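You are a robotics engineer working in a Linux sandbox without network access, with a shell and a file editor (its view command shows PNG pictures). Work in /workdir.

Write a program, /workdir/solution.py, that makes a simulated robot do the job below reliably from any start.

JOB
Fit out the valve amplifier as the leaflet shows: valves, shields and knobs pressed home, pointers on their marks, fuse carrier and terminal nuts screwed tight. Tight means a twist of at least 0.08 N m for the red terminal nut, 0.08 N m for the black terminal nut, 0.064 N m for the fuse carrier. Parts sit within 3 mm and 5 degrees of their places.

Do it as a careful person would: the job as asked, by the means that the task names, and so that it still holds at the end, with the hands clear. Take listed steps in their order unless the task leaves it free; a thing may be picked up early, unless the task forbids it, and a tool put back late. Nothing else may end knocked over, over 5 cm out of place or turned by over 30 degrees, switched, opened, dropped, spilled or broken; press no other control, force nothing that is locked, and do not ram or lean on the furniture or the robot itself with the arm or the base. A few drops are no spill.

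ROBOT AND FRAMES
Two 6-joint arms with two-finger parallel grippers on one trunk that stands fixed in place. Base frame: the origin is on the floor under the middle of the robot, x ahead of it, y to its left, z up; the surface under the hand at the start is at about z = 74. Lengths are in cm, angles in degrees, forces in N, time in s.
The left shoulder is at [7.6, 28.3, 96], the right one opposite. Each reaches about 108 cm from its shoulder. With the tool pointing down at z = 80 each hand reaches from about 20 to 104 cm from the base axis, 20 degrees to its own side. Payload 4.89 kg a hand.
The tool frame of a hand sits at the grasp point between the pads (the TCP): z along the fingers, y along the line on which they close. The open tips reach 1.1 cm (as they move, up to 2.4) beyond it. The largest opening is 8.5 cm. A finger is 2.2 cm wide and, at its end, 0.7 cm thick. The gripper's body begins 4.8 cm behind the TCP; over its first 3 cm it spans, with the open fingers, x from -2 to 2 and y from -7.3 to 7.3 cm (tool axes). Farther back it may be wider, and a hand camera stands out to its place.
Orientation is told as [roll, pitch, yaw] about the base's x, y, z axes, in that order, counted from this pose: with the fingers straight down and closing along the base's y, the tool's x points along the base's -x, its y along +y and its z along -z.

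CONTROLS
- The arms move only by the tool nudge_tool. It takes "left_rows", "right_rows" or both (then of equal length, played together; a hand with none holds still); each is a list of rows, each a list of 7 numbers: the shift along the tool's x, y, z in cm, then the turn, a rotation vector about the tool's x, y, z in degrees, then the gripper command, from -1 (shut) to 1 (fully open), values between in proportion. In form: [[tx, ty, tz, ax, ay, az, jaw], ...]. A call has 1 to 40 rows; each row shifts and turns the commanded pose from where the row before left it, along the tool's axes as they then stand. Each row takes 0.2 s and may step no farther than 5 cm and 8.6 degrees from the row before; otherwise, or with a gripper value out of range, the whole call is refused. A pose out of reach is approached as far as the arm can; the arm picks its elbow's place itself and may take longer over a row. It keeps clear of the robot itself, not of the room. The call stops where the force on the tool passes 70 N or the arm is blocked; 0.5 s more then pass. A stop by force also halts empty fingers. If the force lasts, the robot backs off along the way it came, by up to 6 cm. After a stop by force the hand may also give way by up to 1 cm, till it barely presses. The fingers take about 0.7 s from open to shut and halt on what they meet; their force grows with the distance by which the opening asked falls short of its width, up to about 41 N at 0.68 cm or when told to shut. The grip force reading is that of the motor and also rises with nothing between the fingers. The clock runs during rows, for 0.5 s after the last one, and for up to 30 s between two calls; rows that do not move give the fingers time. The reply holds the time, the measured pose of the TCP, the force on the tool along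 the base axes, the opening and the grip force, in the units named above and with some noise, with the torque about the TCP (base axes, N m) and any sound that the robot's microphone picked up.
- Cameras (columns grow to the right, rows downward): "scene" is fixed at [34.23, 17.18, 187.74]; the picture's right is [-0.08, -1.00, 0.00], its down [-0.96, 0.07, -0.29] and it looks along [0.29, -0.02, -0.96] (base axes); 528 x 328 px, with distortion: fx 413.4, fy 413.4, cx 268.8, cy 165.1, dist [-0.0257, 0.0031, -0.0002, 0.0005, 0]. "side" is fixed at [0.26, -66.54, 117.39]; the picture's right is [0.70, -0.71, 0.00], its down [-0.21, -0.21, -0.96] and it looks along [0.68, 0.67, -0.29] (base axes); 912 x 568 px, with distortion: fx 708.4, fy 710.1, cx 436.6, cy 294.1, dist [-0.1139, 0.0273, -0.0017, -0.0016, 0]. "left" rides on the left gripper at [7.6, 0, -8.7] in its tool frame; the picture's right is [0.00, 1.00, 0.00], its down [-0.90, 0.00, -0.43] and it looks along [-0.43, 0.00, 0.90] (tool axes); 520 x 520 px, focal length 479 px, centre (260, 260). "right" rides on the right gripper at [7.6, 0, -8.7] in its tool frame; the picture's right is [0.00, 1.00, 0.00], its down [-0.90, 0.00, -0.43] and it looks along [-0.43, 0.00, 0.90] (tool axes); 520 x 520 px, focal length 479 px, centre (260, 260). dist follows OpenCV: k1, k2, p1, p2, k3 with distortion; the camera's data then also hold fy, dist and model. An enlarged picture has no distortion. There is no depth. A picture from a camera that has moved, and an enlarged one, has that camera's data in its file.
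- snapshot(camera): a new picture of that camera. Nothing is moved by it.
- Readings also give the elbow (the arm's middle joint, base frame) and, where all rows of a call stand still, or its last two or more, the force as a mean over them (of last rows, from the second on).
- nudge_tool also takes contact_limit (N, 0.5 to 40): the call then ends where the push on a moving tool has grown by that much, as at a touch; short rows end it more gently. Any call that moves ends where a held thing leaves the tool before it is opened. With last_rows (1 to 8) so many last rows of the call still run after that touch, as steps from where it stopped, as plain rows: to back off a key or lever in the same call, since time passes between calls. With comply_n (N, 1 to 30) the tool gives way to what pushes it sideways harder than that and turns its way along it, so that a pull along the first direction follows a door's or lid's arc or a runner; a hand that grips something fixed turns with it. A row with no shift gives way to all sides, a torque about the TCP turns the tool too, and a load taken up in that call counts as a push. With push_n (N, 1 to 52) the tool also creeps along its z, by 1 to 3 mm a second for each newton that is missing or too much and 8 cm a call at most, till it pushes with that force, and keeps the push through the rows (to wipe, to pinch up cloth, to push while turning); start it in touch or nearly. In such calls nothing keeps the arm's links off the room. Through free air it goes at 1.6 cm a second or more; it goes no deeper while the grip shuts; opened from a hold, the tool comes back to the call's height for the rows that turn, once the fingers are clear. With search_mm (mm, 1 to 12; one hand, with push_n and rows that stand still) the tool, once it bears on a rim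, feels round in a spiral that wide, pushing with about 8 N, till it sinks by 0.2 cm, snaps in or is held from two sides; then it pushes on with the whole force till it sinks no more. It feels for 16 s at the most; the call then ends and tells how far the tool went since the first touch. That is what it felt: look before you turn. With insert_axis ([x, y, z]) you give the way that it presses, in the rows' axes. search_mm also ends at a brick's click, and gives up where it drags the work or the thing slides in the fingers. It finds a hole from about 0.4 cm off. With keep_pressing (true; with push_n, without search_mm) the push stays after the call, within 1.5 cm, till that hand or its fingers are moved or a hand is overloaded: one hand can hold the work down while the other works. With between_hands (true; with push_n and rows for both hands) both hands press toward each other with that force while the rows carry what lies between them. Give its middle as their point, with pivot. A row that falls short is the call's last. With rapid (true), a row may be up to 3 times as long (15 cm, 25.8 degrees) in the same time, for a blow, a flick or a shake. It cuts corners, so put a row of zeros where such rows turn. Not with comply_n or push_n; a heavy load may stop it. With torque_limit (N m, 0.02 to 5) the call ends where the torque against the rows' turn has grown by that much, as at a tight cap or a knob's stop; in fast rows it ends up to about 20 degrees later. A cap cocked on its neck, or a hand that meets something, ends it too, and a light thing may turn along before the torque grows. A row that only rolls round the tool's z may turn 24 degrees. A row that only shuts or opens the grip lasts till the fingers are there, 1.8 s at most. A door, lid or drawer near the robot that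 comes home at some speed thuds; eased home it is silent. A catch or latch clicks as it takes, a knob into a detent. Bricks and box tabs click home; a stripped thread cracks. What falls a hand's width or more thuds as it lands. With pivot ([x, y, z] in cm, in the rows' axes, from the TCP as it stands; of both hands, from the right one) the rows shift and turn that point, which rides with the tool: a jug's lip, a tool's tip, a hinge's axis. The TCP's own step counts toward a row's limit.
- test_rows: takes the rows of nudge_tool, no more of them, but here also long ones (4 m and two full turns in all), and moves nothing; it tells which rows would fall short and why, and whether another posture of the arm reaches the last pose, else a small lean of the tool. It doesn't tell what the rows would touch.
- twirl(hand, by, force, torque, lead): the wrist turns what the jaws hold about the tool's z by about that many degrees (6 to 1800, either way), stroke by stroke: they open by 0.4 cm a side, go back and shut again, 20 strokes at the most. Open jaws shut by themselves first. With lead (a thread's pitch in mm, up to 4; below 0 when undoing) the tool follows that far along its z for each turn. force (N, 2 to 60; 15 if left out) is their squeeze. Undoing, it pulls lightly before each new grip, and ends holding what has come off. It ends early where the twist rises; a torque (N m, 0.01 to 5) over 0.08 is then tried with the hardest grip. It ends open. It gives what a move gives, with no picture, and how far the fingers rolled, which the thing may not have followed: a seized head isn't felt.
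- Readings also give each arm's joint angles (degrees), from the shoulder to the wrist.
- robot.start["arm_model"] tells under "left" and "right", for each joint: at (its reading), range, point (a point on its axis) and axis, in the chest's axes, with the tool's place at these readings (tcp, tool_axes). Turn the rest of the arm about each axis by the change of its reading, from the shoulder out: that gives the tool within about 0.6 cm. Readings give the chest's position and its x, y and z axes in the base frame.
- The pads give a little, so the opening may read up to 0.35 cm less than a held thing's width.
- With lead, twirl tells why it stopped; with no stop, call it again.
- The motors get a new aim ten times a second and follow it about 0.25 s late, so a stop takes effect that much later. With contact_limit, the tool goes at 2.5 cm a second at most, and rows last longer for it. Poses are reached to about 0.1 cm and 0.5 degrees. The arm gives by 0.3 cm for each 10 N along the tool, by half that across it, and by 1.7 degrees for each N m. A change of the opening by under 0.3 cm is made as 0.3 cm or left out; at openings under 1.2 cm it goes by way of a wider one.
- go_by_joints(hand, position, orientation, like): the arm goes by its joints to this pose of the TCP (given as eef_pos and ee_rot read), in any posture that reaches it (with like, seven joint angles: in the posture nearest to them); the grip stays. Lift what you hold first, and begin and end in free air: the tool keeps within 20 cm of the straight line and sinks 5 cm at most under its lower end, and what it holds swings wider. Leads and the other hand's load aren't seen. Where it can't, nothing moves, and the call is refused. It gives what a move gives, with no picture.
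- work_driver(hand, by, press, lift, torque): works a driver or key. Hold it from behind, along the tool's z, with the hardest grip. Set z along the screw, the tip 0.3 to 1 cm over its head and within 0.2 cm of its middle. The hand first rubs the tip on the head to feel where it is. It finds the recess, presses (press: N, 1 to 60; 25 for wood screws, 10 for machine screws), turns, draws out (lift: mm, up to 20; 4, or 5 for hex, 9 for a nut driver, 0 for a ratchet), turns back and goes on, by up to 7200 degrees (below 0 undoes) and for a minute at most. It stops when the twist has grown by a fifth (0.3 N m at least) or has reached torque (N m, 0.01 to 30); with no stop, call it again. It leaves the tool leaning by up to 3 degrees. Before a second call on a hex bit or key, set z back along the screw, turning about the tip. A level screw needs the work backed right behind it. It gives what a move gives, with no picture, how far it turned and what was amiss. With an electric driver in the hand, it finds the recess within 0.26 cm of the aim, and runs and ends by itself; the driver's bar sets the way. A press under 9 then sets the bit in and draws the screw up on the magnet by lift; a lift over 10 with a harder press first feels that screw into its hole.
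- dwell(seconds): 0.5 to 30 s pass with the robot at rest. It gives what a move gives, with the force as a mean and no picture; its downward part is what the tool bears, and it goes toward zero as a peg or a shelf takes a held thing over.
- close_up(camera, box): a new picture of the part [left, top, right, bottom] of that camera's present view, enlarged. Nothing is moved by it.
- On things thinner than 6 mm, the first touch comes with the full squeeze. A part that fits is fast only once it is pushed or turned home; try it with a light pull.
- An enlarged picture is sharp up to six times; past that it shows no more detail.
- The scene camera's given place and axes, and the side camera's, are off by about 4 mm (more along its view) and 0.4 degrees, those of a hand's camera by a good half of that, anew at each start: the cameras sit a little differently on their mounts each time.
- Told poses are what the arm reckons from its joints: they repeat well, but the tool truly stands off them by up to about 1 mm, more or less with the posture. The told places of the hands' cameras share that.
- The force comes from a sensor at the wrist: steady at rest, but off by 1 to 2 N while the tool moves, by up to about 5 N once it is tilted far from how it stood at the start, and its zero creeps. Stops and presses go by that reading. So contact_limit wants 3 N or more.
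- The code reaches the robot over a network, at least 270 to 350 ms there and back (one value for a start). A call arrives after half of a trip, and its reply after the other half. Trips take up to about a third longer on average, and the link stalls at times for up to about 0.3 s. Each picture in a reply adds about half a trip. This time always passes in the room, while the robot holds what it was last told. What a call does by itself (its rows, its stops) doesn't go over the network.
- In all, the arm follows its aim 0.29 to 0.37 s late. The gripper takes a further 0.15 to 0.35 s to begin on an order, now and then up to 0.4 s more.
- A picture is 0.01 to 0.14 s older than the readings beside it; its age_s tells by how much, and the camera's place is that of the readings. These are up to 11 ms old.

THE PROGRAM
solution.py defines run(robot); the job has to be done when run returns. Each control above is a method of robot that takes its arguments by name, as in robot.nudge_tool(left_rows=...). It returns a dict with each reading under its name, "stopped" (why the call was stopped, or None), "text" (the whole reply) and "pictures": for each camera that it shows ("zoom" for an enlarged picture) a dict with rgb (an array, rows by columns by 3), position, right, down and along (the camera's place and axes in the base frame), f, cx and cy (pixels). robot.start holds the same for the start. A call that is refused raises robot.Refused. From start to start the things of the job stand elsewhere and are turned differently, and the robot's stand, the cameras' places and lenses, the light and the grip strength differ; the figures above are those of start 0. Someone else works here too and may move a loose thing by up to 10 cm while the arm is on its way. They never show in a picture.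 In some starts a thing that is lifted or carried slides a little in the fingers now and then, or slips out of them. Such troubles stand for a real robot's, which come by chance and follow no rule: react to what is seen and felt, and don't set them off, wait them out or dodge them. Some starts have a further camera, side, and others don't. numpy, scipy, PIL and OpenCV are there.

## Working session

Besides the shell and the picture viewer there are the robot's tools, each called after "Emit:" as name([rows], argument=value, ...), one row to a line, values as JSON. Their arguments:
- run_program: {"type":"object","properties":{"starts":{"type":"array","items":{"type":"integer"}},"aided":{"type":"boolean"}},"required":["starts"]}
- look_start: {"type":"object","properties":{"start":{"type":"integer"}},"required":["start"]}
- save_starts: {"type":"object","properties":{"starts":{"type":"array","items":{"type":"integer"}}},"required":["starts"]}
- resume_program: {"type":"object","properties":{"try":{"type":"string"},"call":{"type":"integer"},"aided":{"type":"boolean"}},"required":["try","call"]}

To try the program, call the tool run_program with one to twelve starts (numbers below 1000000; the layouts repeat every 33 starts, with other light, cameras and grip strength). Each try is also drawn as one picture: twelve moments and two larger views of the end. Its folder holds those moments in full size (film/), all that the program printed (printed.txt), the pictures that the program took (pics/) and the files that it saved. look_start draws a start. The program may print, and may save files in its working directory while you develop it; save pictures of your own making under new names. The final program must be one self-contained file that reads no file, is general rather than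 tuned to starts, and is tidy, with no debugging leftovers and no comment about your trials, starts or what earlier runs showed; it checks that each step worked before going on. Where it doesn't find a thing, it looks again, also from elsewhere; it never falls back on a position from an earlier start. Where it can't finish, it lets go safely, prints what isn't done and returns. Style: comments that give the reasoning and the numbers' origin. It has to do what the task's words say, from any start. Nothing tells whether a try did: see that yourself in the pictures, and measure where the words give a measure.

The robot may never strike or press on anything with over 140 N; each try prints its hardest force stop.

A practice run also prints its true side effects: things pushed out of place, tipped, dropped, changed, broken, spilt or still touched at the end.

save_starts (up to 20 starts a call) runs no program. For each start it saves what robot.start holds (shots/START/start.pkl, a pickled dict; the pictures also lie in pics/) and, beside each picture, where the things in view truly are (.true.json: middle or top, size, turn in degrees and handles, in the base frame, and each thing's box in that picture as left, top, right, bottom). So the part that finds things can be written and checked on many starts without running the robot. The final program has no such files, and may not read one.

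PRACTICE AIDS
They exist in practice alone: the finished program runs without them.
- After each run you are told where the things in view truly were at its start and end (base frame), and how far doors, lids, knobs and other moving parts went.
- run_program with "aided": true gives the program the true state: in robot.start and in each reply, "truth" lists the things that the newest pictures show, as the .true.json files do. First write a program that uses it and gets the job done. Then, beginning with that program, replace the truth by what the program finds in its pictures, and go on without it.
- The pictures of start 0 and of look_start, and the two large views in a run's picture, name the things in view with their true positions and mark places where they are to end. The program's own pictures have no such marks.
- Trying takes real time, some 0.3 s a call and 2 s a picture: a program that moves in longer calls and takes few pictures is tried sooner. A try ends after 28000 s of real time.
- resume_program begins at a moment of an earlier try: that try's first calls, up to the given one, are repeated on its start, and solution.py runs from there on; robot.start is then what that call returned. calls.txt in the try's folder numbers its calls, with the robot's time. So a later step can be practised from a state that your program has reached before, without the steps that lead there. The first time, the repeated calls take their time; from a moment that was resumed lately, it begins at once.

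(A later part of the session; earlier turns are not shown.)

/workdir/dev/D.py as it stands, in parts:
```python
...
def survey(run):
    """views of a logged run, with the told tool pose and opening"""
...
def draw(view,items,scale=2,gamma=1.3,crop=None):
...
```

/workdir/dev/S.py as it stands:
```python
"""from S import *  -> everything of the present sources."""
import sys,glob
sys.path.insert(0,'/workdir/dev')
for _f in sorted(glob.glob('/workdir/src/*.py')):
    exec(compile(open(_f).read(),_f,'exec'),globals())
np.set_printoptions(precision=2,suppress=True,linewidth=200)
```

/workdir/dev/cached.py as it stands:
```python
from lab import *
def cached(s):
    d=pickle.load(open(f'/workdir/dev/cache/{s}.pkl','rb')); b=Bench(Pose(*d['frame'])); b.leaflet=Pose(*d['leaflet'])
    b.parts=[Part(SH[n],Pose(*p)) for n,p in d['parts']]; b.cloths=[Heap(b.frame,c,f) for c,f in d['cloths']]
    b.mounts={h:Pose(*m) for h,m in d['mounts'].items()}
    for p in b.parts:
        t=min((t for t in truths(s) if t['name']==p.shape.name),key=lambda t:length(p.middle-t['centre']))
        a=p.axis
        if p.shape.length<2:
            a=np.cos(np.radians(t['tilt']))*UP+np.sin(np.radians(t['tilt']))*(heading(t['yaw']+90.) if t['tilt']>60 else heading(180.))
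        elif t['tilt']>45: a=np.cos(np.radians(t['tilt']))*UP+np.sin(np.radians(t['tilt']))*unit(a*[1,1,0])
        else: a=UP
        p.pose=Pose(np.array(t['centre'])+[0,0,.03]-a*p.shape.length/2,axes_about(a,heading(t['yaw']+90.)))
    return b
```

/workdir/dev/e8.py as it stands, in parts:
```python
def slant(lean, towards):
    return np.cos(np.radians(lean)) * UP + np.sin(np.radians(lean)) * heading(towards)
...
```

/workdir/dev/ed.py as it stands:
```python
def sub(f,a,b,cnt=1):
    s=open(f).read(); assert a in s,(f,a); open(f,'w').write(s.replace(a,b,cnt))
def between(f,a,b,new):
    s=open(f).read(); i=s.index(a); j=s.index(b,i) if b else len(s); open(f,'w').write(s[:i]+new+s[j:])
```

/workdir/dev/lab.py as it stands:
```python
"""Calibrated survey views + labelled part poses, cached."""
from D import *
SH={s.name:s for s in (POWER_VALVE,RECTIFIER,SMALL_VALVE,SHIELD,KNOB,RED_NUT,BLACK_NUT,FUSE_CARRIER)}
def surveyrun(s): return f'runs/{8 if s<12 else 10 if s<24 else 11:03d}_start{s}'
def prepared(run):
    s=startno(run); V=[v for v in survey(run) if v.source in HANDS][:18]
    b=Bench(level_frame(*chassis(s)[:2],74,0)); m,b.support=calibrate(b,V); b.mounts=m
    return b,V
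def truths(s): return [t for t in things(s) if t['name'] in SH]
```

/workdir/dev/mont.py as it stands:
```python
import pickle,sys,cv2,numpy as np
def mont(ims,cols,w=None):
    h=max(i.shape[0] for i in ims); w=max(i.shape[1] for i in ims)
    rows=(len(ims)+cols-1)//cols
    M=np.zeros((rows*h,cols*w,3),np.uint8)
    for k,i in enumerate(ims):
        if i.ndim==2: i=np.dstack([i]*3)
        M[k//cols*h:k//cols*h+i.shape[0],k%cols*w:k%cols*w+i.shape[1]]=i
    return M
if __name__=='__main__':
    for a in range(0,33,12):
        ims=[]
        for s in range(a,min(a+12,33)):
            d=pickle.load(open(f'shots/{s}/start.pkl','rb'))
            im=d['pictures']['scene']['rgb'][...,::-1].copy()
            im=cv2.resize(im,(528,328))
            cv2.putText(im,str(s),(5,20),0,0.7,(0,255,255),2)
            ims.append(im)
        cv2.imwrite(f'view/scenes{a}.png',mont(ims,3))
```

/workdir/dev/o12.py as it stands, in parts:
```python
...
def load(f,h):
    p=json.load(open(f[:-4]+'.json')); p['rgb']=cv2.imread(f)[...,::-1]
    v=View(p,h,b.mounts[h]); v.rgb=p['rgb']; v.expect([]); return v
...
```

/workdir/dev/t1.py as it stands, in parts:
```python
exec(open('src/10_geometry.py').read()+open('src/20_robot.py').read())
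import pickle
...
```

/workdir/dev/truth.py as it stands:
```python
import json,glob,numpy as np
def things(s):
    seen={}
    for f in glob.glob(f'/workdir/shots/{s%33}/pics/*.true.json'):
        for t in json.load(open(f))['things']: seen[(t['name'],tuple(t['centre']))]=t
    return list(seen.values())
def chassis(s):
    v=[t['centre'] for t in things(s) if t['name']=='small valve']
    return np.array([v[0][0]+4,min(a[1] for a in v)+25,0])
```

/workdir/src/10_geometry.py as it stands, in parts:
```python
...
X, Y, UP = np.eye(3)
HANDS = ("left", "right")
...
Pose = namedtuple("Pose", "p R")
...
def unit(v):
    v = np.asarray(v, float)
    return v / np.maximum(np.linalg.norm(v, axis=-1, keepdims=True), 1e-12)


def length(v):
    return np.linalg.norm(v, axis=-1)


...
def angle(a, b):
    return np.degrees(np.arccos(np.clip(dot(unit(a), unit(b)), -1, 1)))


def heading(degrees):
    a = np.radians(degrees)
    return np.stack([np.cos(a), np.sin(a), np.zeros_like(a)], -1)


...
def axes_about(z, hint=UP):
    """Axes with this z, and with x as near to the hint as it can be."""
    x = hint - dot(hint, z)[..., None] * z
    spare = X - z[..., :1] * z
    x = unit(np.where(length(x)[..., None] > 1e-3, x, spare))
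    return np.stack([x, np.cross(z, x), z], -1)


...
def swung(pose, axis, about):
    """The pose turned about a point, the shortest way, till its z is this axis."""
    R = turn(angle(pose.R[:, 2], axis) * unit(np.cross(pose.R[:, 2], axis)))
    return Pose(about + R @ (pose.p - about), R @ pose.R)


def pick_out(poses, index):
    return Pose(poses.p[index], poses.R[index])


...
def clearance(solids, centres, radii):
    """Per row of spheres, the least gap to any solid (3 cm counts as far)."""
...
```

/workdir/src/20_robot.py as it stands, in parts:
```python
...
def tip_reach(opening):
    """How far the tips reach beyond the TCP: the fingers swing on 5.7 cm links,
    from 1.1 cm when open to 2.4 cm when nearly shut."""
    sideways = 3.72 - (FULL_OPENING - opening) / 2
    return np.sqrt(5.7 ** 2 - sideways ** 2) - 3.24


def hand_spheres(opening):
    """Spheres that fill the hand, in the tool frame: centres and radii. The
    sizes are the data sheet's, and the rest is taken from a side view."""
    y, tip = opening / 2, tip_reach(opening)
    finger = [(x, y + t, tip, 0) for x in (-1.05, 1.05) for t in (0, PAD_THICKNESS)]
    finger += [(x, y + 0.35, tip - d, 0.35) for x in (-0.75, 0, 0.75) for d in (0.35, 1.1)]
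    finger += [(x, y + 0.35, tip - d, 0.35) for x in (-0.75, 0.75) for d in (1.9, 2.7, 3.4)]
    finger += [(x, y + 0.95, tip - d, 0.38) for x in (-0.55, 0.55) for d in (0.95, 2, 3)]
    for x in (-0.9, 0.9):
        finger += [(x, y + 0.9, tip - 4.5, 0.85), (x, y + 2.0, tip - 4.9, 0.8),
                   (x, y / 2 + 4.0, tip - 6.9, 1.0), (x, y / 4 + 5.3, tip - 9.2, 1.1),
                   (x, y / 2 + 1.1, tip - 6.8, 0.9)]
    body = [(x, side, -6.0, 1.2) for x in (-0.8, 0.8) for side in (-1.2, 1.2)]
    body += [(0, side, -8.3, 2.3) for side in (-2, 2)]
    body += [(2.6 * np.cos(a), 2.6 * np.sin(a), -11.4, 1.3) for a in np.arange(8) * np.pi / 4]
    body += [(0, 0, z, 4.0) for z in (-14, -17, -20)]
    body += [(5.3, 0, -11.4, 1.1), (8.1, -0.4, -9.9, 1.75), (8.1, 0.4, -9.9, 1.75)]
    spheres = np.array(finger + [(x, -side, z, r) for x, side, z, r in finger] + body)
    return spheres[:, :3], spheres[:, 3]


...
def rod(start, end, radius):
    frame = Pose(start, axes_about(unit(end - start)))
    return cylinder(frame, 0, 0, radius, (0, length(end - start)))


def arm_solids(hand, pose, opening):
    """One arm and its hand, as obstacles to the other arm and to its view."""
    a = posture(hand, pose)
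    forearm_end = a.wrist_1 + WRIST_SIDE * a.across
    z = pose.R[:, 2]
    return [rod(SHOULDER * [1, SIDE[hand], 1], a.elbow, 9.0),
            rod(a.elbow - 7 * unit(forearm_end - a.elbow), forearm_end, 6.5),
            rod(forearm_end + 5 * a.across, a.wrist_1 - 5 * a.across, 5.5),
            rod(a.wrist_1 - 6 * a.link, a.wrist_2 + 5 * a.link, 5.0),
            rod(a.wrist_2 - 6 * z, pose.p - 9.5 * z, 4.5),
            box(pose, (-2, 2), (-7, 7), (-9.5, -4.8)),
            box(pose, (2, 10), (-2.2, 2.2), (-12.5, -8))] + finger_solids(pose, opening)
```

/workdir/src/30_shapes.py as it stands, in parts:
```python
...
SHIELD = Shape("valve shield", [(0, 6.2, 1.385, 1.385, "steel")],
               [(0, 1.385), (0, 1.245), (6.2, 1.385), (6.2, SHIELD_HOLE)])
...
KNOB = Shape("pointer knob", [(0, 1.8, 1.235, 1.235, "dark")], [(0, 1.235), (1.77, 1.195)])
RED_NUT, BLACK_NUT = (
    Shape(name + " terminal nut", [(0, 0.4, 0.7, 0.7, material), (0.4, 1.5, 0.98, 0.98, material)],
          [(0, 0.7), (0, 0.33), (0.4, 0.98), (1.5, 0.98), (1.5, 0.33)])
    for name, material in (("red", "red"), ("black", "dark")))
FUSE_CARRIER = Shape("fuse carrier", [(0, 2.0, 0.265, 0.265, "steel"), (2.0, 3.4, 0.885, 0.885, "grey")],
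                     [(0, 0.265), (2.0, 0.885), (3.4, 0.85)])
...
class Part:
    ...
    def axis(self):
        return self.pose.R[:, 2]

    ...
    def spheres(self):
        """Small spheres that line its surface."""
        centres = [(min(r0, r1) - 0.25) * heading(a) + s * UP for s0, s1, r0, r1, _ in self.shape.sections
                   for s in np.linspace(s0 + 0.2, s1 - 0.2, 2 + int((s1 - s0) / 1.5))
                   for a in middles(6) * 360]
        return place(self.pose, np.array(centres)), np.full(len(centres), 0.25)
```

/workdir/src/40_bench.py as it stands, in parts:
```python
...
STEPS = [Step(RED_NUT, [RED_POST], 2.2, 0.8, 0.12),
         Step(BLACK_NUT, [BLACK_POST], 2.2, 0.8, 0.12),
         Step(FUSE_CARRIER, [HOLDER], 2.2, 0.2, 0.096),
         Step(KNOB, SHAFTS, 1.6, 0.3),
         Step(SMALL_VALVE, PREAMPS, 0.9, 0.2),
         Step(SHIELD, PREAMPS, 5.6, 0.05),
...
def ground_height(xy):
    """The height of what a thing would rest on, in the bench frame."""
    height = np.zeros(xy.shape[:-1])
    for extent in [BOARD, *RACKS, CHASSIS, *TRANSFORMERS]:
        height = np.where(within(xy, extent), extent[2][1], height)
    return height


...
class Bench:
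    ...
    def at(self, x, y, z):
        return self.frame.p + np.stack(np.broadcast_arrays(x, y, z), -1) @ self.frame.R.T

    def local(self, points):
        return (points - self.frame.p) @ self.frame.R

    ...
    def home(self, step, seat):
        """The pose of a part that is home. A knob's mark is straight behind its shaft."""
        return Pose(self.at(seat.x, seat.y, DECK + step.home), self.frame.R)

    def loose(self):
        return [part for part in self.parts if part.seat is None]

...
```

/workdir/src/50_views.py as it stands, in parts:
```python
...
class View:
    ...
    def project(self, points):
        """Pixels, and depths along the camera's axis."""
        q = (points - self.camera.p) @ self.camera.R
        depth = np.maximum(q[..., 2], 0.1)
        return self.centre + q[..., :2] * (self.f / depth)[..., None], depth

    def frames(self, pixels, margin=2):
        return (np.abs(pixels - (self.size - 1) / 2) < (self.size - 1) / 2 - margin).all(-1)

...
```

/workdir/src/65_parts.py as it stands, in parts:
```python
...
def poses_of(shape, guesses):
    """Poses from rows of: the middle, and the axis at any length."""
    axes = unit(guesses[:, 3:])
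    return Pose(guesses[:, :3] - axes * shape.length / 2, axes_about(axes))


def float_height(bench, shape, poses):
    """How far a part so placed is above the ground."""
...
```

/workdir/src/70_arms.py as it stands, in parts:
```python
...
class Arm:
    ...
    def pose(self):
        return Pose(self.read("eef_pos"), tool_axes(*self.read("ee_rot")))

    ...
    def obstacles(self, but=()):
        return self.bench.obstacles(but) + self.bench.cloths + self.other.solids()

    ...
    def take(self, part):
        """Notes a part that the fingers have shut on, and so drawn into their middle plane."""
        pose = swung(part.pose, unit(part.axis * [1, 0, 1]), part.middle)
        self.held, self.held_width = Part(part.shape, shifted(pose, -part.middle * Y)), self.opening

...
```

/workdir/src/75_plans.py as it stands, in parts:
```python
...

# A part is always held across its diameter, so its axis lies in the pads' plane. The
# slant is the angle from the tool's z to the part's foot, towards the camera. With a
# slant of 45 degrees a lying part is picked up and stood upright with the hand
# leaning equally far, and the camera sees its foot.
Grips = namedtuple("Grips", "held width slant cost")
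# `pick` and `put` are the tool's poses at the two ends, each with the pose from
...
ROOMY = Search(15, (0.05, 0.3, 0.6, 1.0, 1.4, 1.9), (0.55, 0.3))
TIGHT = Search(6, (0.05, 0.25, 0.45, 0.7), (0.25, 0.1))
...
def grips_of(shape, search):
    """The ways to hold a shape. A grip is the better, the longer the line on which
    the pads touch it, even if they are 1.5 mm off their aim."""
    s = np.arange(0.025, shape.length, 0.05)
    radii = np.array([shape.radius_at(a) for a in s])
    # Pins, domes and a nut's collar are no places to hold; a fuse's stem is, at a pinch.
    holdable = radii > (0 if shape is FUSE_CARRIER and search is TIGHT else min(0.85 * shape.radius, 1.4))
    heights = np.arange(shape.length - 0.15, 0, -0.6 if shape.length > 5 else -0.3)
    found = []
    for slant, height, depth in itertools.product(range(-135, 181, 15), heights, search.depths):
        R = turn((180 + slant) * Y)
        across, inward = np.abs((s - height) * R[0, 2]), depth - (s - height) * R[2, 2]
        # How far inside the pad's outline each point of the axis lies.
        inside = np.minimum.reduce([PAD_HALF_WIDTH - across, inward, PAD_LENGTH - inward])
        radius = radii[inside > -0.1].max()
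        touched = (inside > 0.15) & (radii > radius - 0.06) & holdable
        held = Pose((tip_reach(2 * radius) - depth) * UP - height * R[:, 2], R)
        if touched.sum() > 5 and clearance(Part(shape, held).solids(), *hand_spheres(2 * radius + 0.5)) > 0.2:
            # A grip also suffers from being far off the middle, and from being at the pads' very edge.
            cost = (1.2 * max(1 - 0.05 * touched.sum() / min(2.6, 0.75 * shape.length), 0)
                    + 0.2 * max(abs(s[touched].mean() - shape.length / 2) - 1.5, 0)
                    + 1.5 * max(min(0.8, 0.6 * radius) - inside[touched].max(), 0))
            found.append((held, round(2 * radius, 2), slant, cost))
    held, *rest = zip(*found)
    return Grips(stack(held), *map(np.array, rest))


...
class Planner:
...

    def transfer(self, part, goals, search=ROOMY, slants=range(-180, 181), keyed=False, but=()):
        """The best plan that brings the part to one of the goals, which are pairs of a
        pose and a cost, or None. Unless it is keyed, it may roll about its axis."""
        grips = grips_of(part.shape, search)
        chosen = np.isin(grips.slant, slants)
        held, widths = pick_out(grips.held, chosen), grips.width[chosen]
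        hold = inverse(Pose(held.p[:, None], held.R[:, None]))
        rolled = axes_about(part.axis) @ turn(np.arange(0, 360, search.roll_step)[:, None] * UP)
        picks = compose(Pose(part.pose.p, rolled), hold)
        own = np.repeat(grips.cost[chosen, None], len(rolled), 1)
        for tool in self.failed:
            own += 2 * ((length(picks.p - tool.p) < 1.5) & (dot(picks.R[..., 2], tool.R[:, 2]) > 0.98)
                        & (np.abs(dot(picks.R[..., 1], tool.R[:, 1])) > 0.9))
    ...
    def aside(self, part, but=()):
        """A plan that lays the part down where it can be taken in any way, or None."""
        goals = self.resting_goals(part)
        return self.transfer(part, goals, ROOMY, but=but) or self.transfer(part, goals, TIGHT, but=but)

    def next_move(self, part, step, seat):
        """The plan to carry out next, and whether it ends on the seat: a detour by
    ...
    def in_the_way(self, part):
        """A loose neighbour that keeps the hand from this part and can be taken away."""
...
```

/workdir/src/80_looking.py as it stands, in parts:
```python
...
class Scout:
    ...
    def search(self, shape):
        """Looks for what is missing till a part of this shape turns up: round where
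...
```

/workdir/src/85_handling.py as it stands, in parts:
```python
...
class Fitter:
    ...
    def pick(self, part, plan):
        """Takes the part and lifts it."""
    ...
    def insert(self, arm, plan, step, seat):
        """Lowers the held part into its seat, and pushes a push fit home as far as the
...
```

Emit:
run_program(starts=[2])

```text
start 2: the program ran to its end; ended at 70 s after 28 calls; force stops 0; side effects: none; picture: runs/013_start2/film.png
truly, at the start (base frame, cm): rectifier valve middle [93.5, 19.5, 80.2], turned 25.0 degrees; power valve middle [93.4, 26.7, 76.4], turned -151.0 degrees; power valve middle [89.0, 11.0, 79.9], turned -90.0 degrees; power valve middle [87.8, -49.1, 76.4], turned 137.0 degrees; power valve middle [80.1, -55.6, 75.9], turned 132.0 degrees; small valve middle [79.0, 21.5, 79.0], turned -90.0 degrees; valve shield middle [64.8, 12.6, 76.2], turned -6.0 degrees; small valve middle [79.0, -37.0, 79.0], turned -90.0 degrees; valve shield middle [89.5, -54.4, 75.9], turned -33.0 degrees; pointer knob middle [56.6, -34.7, 74.9], turned 13.0 degrees; pointer knob middle [65.0, -36.2, 75.7], turned 149.0 degrees; pointer knob middle [70.3, -47.8, 75.7], turned 37.0 degrees; red terminal nut middle [68.2, 6.0, 75.5], turned -105.0 degrees; black terminal nut middle [66.9, -2.3, 75.5], turned 48.0 degrees; fuse carrier middle [73.4, 22.6, 75.7], turned 119.0 degrees; duster middle [77.7, -64.2, 75.6], its own corners [[90.3, -56.3, 74.0], [81.9, -62.3, 74.1], [71.4, -70.9, 74.1], [83.9, -67.9, 75.8]], 27% lying open
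truly, at the end (base frame, cm): rectifier valve middle [93.5, 19.5, 80.2], turned 25.0 degrees; power valve middle [93.4, 26.7, 76.4], turned -151.0 degrees; power valve middle [89.0, 11.0, 79.9], turned -90.0 degrees; power valve middle [87.8, -49.1, 76.4], turned 137.0 degrees; power valve middle [80.1, -55.6, 75.9], turned 132.0 degrees; small valve middle [79.0, 21.5, 79.0], turned -90.0 degrees; valve shield middle [64.8, 12.6, 76.2], turned -6.0 degrees; small valve middle [79.0, -37.0, 79.0], turned -90.0 degrees; valve shield middle [89.5, -54.4, 75.9], turned -33.0 degrees; pointer knob middle [56.6, -34.7, 74.9], turned 13.0 degrees; pointer knob middle [65.0, -36.2, 75.7], turned 149.0 degrees; pointer knob middle [70.3, -47.8, 75.7], turned 37.0 degrees; red terminal nut middle [68.2, 6.0, 75.5], turned -105.0 degrees; black terminal nut middle [66.9, -2.3, 75.5], turned 48.0 degrees; fuse carrier middle [73.4, 22.6, 75.7], turned 119.0 degrees; yellow patch plug middle [44.7, 55.9, 74.7], turned -90.0 degrees
74.5 2.9 True [50.02  2.77 76.88] model low 75.22 [ 2.  -0.6 -1.2] [-0.27 -0.07 -0.28]
    [49.99  2.76 76.77] [ 2.4 -2.2  2.4] [ 0.01 -0.07 -0.28]
    [50.01  2.74 76.68] [ 1.3 -3.6  6.8] [ 0.37 -0.09 -0.28]
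68 2.9 True [49.95  2.83 75.89] model low 74.03 [ 1.8 -0.1 -0.3] [-0.27 -0.03 -0.22]
    [49.96  2.83 75.88] [ 1.6 -0.6  4.9] [-0.39  0.02 -0.22]
    [49.96  2.84 75.87] [ 0.9 -1.5 11. ] [-0.51  0.04 -0.23]
62 2.9 True [50.01  2.82 76.05] model low 74.0 [1.4 0.6 0.3] [-0.27 -0.05 -0.18]
    [50.01  2.83 76.05] [ 1.1 -0.4  5.3] [-0.36 -0.04 -0.21]
    [50.01  2.84 76.04] [ 0.3 -2.  11.9] [-0.44 -0.01 -0.2 ]
80 2.9 True [50.02  2.8  77.74] model low 75.88 [ 1.6 -1.  -1. ] [-0.32 -0.07 -0.26]
    [50.03  2.8  77.68] [ 1.1 -2.9  2.4] [-0.08 -0.13 -0.26]
    [50.07  2.8  77.61] [ 0.4 -4.3  5.9] [ 0.2  -0.12 -0.22]
74.5 6 True [49.96  2.9  76.85] model low 75.33 [ 2.2 -0.6 -1.4] [-0.3  -0.06 -0.31]
    [50.    2.88 76.78] [ 1.8 -1.8  1.4] [-0.09 -0.05 -0.28]
    [50.    2.83 76.66] [ 1.2 -4.1  6.9] [ 0.42 -0.08 -0.27]
```

```bash
cd /workdir && cp -r src dev/src_v1 && python - <<'E'
import sys; sys.path.insert(0,'dev')
from ed import *
between('src/20_robot.py','    body += [(0, side, -8.3, 2.3)','    body += [(5.3, 0','''    # The gripper's base is 10.5 cm across from 8 cm behind the TCP on.
    body += [(4.35 * np.cos(a), 4.35 * np.sin(a), -8.9, 0.95) for a in np.arange(16) * np.pi / 8]
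    body += [(0, 0, -13, 5.3), (0, 0, -17, 4.5), (0, 0, -20, 4.0)]
''')
sub('src/20_robot.py','body += [(5.3, 0, -11.4, 1.1), (8.1','body += [(6.2, 0, -11.4, 1.1), (8.1')
sub('src/20_robot.py',"rod(a.wrist_2 - 6 * z, pose.p - 9.5 * z, 4.5),","rod(a.wrist_2 - 6 * z, pose.p - 8 * z, 5.0),")
E
grep -h -o "heard: [a-z ,]*" runs/*/notes.txt runs/*/printed.txt 2>/dev/null | sort | uniq -c
(timeout 550 python dev/r1.py $(seq 0 2 32) > /tmp/a.txt 2>&1 & timeout 550 python dev/r1.py $(seq 1 2 32) > /tmp/b.txt 2>&1; wait); sort -n /tmp/a.txt /tmp/b.txt | cut -c1-260
```

```text
     51 heard: snap
0 10 
1 11 fus CLEAR power valve ASIDE l-90 c1.9 w3.3 s0.6 ASIDE l90 c1.5 w0.5/0.5 s0.6 l60 c1.9 w1.8 s2.5
2 7 
3 7 fus ASIDE l-90 c2.1 w0.5/0.2 s0.5 l60 c1.9 w1.8 s2.5
4 5 pow r60 c3.7 w2.9 s5.0
5 8 fus ASIDE l90 c0.9 w0.5/0.5 s0.6 l60 c1.9 w1.8 s2.5 | pow ASIDE l-90 c2.2 w2.9/0.6 s4.8 ALONG l30 c0.9 w2.9 s5.7
6 5 pow ASIDE l90 c2.1 w2.9/0.6 s4.8 ALONG r45 c1.0 w2.9 s6.2
7 7 rec l60 c3.6 w3.3 s3.2
8 6 
9 10 fus STUCK [-2.39 22.76  1.72] | pow r60 c3.3 w2.9/0.6 s7.6
10 10 fus ASIDE l-90 c0.9 w0.5/0.5 s0.3 l60 c1.9 w1.8 s2.5
11 6 pow r60 c3.2 w3.3/0.6 s1.5 | pow r60 c3.7 w3.3 s2.2
12 5 val r60 c4.0 w2.8 s3.2
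13 6 val l60 c3.1 w2.8/0.6 s2.3 | val r60 c3.2 w2.8/0.6 s1.7
14 5 
15 5 
16 5 pow l60 c4.1 w2.9/0.6 s7.5
17 8 
18 8 fus l60 c4.6 w1.8 s2.7 | val r60 c3.2 w2.8/0.6 s2.3
19 5 rec l30 c4.5 w3.1 s9.8
20 6 pow r60 c3.1 w2.9 s7.6
21 4 pow r60 c3.4 w3.3 s1.5
22 4 
23 6 
24 5 
25 4 
26 8 pow l60 c3.3 w2.9 s7.9
27 6 pow l60 c3.0 w2.9 s6.8
28 5 pow l60 c3.2 w2.9 s8.6
29 4 pow l60 c3.1 w2.9/0.6 s5.8
30 6 rec l60 c3.0 w3.1/0.6 s10.1
31 4 pow l60 c4.8 w2.9 s6.9
32 7 
```

```bash
cd /workdir && ls runs | grep start9; python - <<'E'
import sys; sys.path.insert(0,'dev')
from cached import *
b=cached(9)
for p in b.parts:
    if length(b.local(p.middle)[:2]-[-2.4,22.8])<16: print(p.shape.name,b.local(p.middle),p.axis,b.local(p.pose.p))
import D
vs=D.survey(sorted(glob.glob('runs/011_start9'))[0].split('/')[1]) if 0 else None
E
sed -n 1,40p dev/D.py
```

```text
008_start9
power valve [10.81 21.45  2.42] [-0.08  1.   -0.03] [11.21 16.62  2.58]
red terminal nut [-12.48  33.17   1.52] [0. 0. 1.] [-12.48  33.17   0.77]
fuse carrier [-2.39 22.76  1.72] [-0.66 -0.75  0.  ] [-1.27 24.04  1.72]
small valve [-3.98 33.46  5.02] [0. 0. 1.] [-3.98 33.46  2.32]
from S import *
import pickle, time, os
from truth import things, chassis
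from mont import mont
def survey(run):
    """views of a logged run, with the told tool pose and opening"""
    log=pickle.load(open(run+'/log.pkl','rb')); files=sorted(f for f in glob.glob(run+'/pics/*.png') if '/000_' not in f)
    out=[]; rd=None; k=0; note=None
    for c,a,r,*_ in log:
        if c=='note': note=a; continue
        if 'left_eef_pos' in r and c not in('snapshot','close_up'): rd=r
        for name,p in r['pictures'].items():
            p=dict(p); p['rgb']=cv2.imread(files[k])[...,::-1]; h=a['camera']
            if h in HANDS:
                tool=Pose(np.array(rd[h+'_eef_pos']),tool_axes(*rd[h+'_ee_rot'])); o=min(rd[h+'_grip_width'],8.5)
                v=View(p,h); v.blockers=finger_solids(v.tool,o); v.opening=o; v.reply=r; v.before=rd
            else: v=View(p,h)
            v.note=note; v.rgb=p['rgb']; v.file=files[k]; out.append(v); k+=1
    return out
def startno(run): return int(run.split('start')[-1])
def start_scene(s):
    st=pickle.load(open(f'/workdir/shots/{s%33}/start.pkl','rb')); return View(st['pictures']['scene'],'scene')
def draw(view,items,scale=2,gamma=1.3,crop=None):
    im=cv2.resize((255*(view.rgb[...,::-1]/255.)**(1/gamma)).astype(np.uint8),None,fx=scale,fy=scale,interpolation=cv2.INTER_CUBIC)
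    for pts,col in items:
        for u,v in (view.project(pts.reshape(-1,3))[0]+0.5)*scale-0.5:
            if abs(u)<1e4 and abs(v)<1e4: cv2.circle(im,(int(u*16),int(v*16)),12,col,-1,cv2.LINE_AA,4)
    if crop is not None:
        c,w=crop; (u,v),d=view.project(c); h=w/2*view.f/d*scale
        M=np.array([[200/h,0,200-(u+.5)*scale*200/h],[0,200/h,200-(v+.5)*scale*200/h]]); im=cv2.warpAffine(im,M,(400,400),flags=cv2.INTER_AREA)
    return im
```

```bash
cd /workdir && python - <<'E'
import sys; sys.path.insert(0,'dev')
from D import *
import cached
b=cached.cached(9); p=[p for p in b.parts if p.shape.name=='fuse carrier'][0]
vs=[v for v in survey('runs/008_start9') if v.source in HANDS and v.frames(v.project(p.middle)[0],40)]
vs.sort(key=lambda v:length(v.camera.p-p.middle))
ims=[draw(v,[],crop=(p.middle,14)) for v in vs[:3]]
cv2.imwrite('view/a.png',np.hstack(ims))
E
```

```text
(no output)
```

View /workdir/view/a.png

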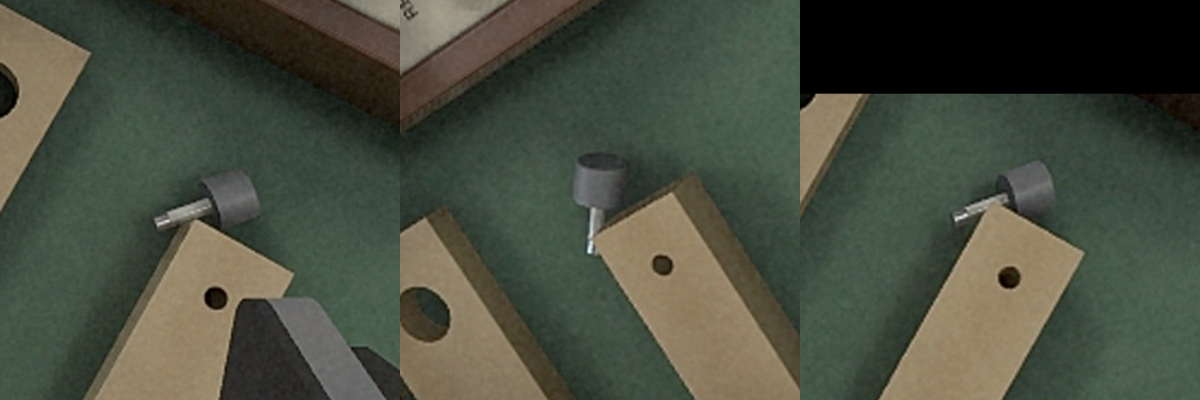

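```bash
cd /workdir && python - <<'E'
import sys; sys.path.insert(0,'dev')
from ed import *
f='src/75_plans.py'
sub(f,'''# A part is always held across its diameter, so its axis lies in the pads' plane. The
# slant is the angle from the tool's z to the part's foot, towards the camera. With a
# slant of 45 degrees a lying part is picked up and stood upright with the hand
# leaning equally far, and the camera sees its foot.
''','''# A part is held across its diameter, so its axis lies in the pads' plane. The slant
# is the angle from the tool's z to the part's foot, towards the camera. With a slant
# of 45 degrees a lying part is picked up and stood upright with the hand leaning
# equally far, and the camera sees its foot. Only to get it out of a tight spot may a
# short part be held by its two ends; such a grip has no slant.
''')
sub(f,'''    held, *rest = zip(*found)
''','''    if search is TIGHT and shape in (RED_NUT, BLACK_NUT, FUSE_CARRIER, KNOB, SHIELD):
        for x, depth in itertools.product((0, -0.6, 0.6), search.depths[-2:]):
            foot = np.array([x, -shape.length / 2, tip_reach(shape.length) - depth])
            found.append((Pose(foot, axes_about(Y)), shape.length, np.nan, 1.5 + abs(x) - depth))
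    held, *rest = zip(*found)
''')
sub(f,"search=ROOMY, slants=range(-180, 181), keyed","search=ROOMY, slants=None, keyed")
sub(f,"chosen = np.isin(grips.slant, slants)","chosen = np.isin(grips.slant, slants) | (slants is None)")
f='src/70_arms.py'
sub(f,'''        pose = swung(part.pose, unit(part.axis * [1, 0, 1]), part.middle)
''','''        by_ends = abs(part.axis[1]) > 0.7
        pose = swung(part.pose, unit(part.axis * (Y if by_ends else X + UP)), part.middle)
''')
E
python dev/r1.py 9 1 3 5 10
cat > dev/r6.py <<'E'
"""random resting poses: how often is there no way?"""
from cached import *
rng=np.random.default_rng(int(sys.argv[1])); n=int(sys.argv[2]); bad=0
for it in range(n):
    s=int(rng.integers(33)); b=cached(s); P=Planner(b); todo=[(st,se) for st in STEPS for se in st.seats]; k=int(rng.integers(15))
    for st,se in todo[:k]:
        p=min((p for p in b.loose() if p.shape is st.shape),key=lambda p:b.local(p.middle)[1]*np.sign(st.seats[-1].y-st.seats[0].y)); p.pose=b.home(st,se); p.seat=se
    st,se=todo[k]; part=next(p for p in b.loose() if p.shape is st.shape); sh=part.shape
    while True:
        xy=np.array([rng.uniform(-30,12),rng.uniform(-42,42)]) if rng.random()<.5 else np.array([rng.uniform(-10,4),rng.uniform(-17,17)])
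        u=rng.random(); ax=heading(rng.uniform(0,360)+0.)
        if sh.length<4 and u<.5: ax=UP if (u<.25 and sh.stubby) else -UP
        g=np.array([[*b.at(*xy,5),*ax]]); g[:,2]-=float_height(b,sh,poses_of(sh,g))
        if abs(g[0,2]-74-ground_height(xy[None])[0]-(sh.radius if abs(ax[2])<.5 else sh.length/2))>.3: continue
        part.pose=pick_out(poses_of(sh,g),0)
        c,r=part.spheres(); gap=clearance(b.obstacles([part]),c+.12*UP,r)
        if gap>0: break
    txt=''
    for k in range(4):
        plan,straight=P.next_move(part,st,se)
        if plan and straight: txt+=f' seat{plan.slant}'; break
        who=part
        if not plan:
            who=P.in_the_way(part)
            if not who: txt+=' STUCK'; break
            plan=P.aside(who); txt+=' CLEAR'
        txt+=f' aside{plan.slant}/{plan.cost:.1f}/lean{angle(plan.pick.tool.R[:,2],-UP):.0f}'; who.pose=plan.goal
    else: txt+=' LOOP'
    if 'STUCK' in txt or 'LOOP' in txt or 'nan' in txt or os.environ.get('ALL'): print(s,sh.name,xy,ax,txt,flush=True)
print('done',n)
E
(timeout 500 python dev/r6.py 1 150 > /tmp/a.txt 2>&1 & timeout 500 python dev/r6.py 2 150 > /tmp/b.txt 2>&1; wait); cat /tmp/a.txt /tmp/b.txt | cut -c1-200
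```

```text
9 8 fus ASIDE lnan c1.7 w3.4/0.5 s1.7 r60 c1.9 w1.8 s2.5 | pow r60 c3.3 w2.9/0.6 s7.6
1 8 fus CLEAR power valve ASIDE l-90 c1.9 w3.3 s0.6 ASIDE l90.0 c1.5 w0.5/0.5 s0.6 l60 c1.9 w1.8 s2.5
3 7 fus ASIDE lnan c1.4 w3.4/0.5 s1.7 l60 c1.9 w1.8 s2.5
5 7 fus ASIDE l90.0 c0.9 w0.5/0.5 s0.6 l60 c1.9 w1.8 s2.5 | pow ASIDE l-90 c2.2 w2.9/0.6 s4.8 ALONG l30 c0.9 w2.9 s5.7
10 7 fus ASIDE l-90.0 c0.9 w0.5/0.5 s0.3 l60 c1.9 w1.8 s2.5
12 red terminal nut [1.94 3.16] [-0. -0. -1.]  STUCK
26 pointer knob [-4.48 -7.21] [-0.09  1.    0.  ]  asidenan/6.1/lean0 aside45/2.0/lean45 seat0
0 black terminal nut [-4.81  7.13] [0.58 0.81 0.  ]  asidenan/6.3/lean0 seat45
7 fuse carrier [ 8.82 -7.05] [0.05 1.   0.  ]  asidenan/2.1/lean0 seat60
done 150
done 150
```

```bash
cd /workdir && python - <<'E'
import pickle
L=pickle.load(open('runs/012_start23/log.pkl','rb'))
for i in (70,71,194):
    r=L[i][2]; print({k:v for k,v in r.items() if not k.startswith(('left_','right_','chest','text'))})
print(L[71][2]['text'][-420:])
E
grep -h -i "turn.*knob\|knob.*turn" runs/00[1-7]*/printed.txt | head
```

```text
{'stopped': None, 't': 298.0, 'fingers rolled': 900.0, 'strokes': 6, 'pictures': {}}
{'stopped': 'the twist at the wrist rose to the torque asked for', 't': 322.4, 'fingers rolled': 80.0, 'strokes': 3, 'pictures': {}}
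{'stopped': 'stopped in row 8 (left hand): it sank and bears again, or is held from two sides; the commanded pose is now the measured one', 't': 814.7, "left joints allow a turn about the tool's z of": [330.0, -10.0], 'the left tool went since the first touch': [-0.07, 0.02, -0.11], 'heard': 'snap', 'stopped in row 8 (left hand)': 'it sank and bears again, or is held from two sides; the commanded pose is now the measured one', 'pictures': {}}
 -0.1]
right_mean force: [-0.2, -0.03, -0.18]
right_torque: [0.04, -0.02, 0.0]
right_grip_width: 8.5
right_grasp_force: 0.1
right_joint angles: [-56.0, -28.6, 0.0, 126.1, 97.2, 89.9, -55.8]
right_elbow: [-4.81, -24.71, 133.29]
chest position: [0.02, -0.01, 96.01]
chest axes: [[1.0, 0.0, 0.0], [0.0, 1.0, 0.0], [0.0, 0.0, 1.0]]
fingers rolled: 80.0
strokes: 3
stopped: the twist at the wrist rose to the torque asked for
```

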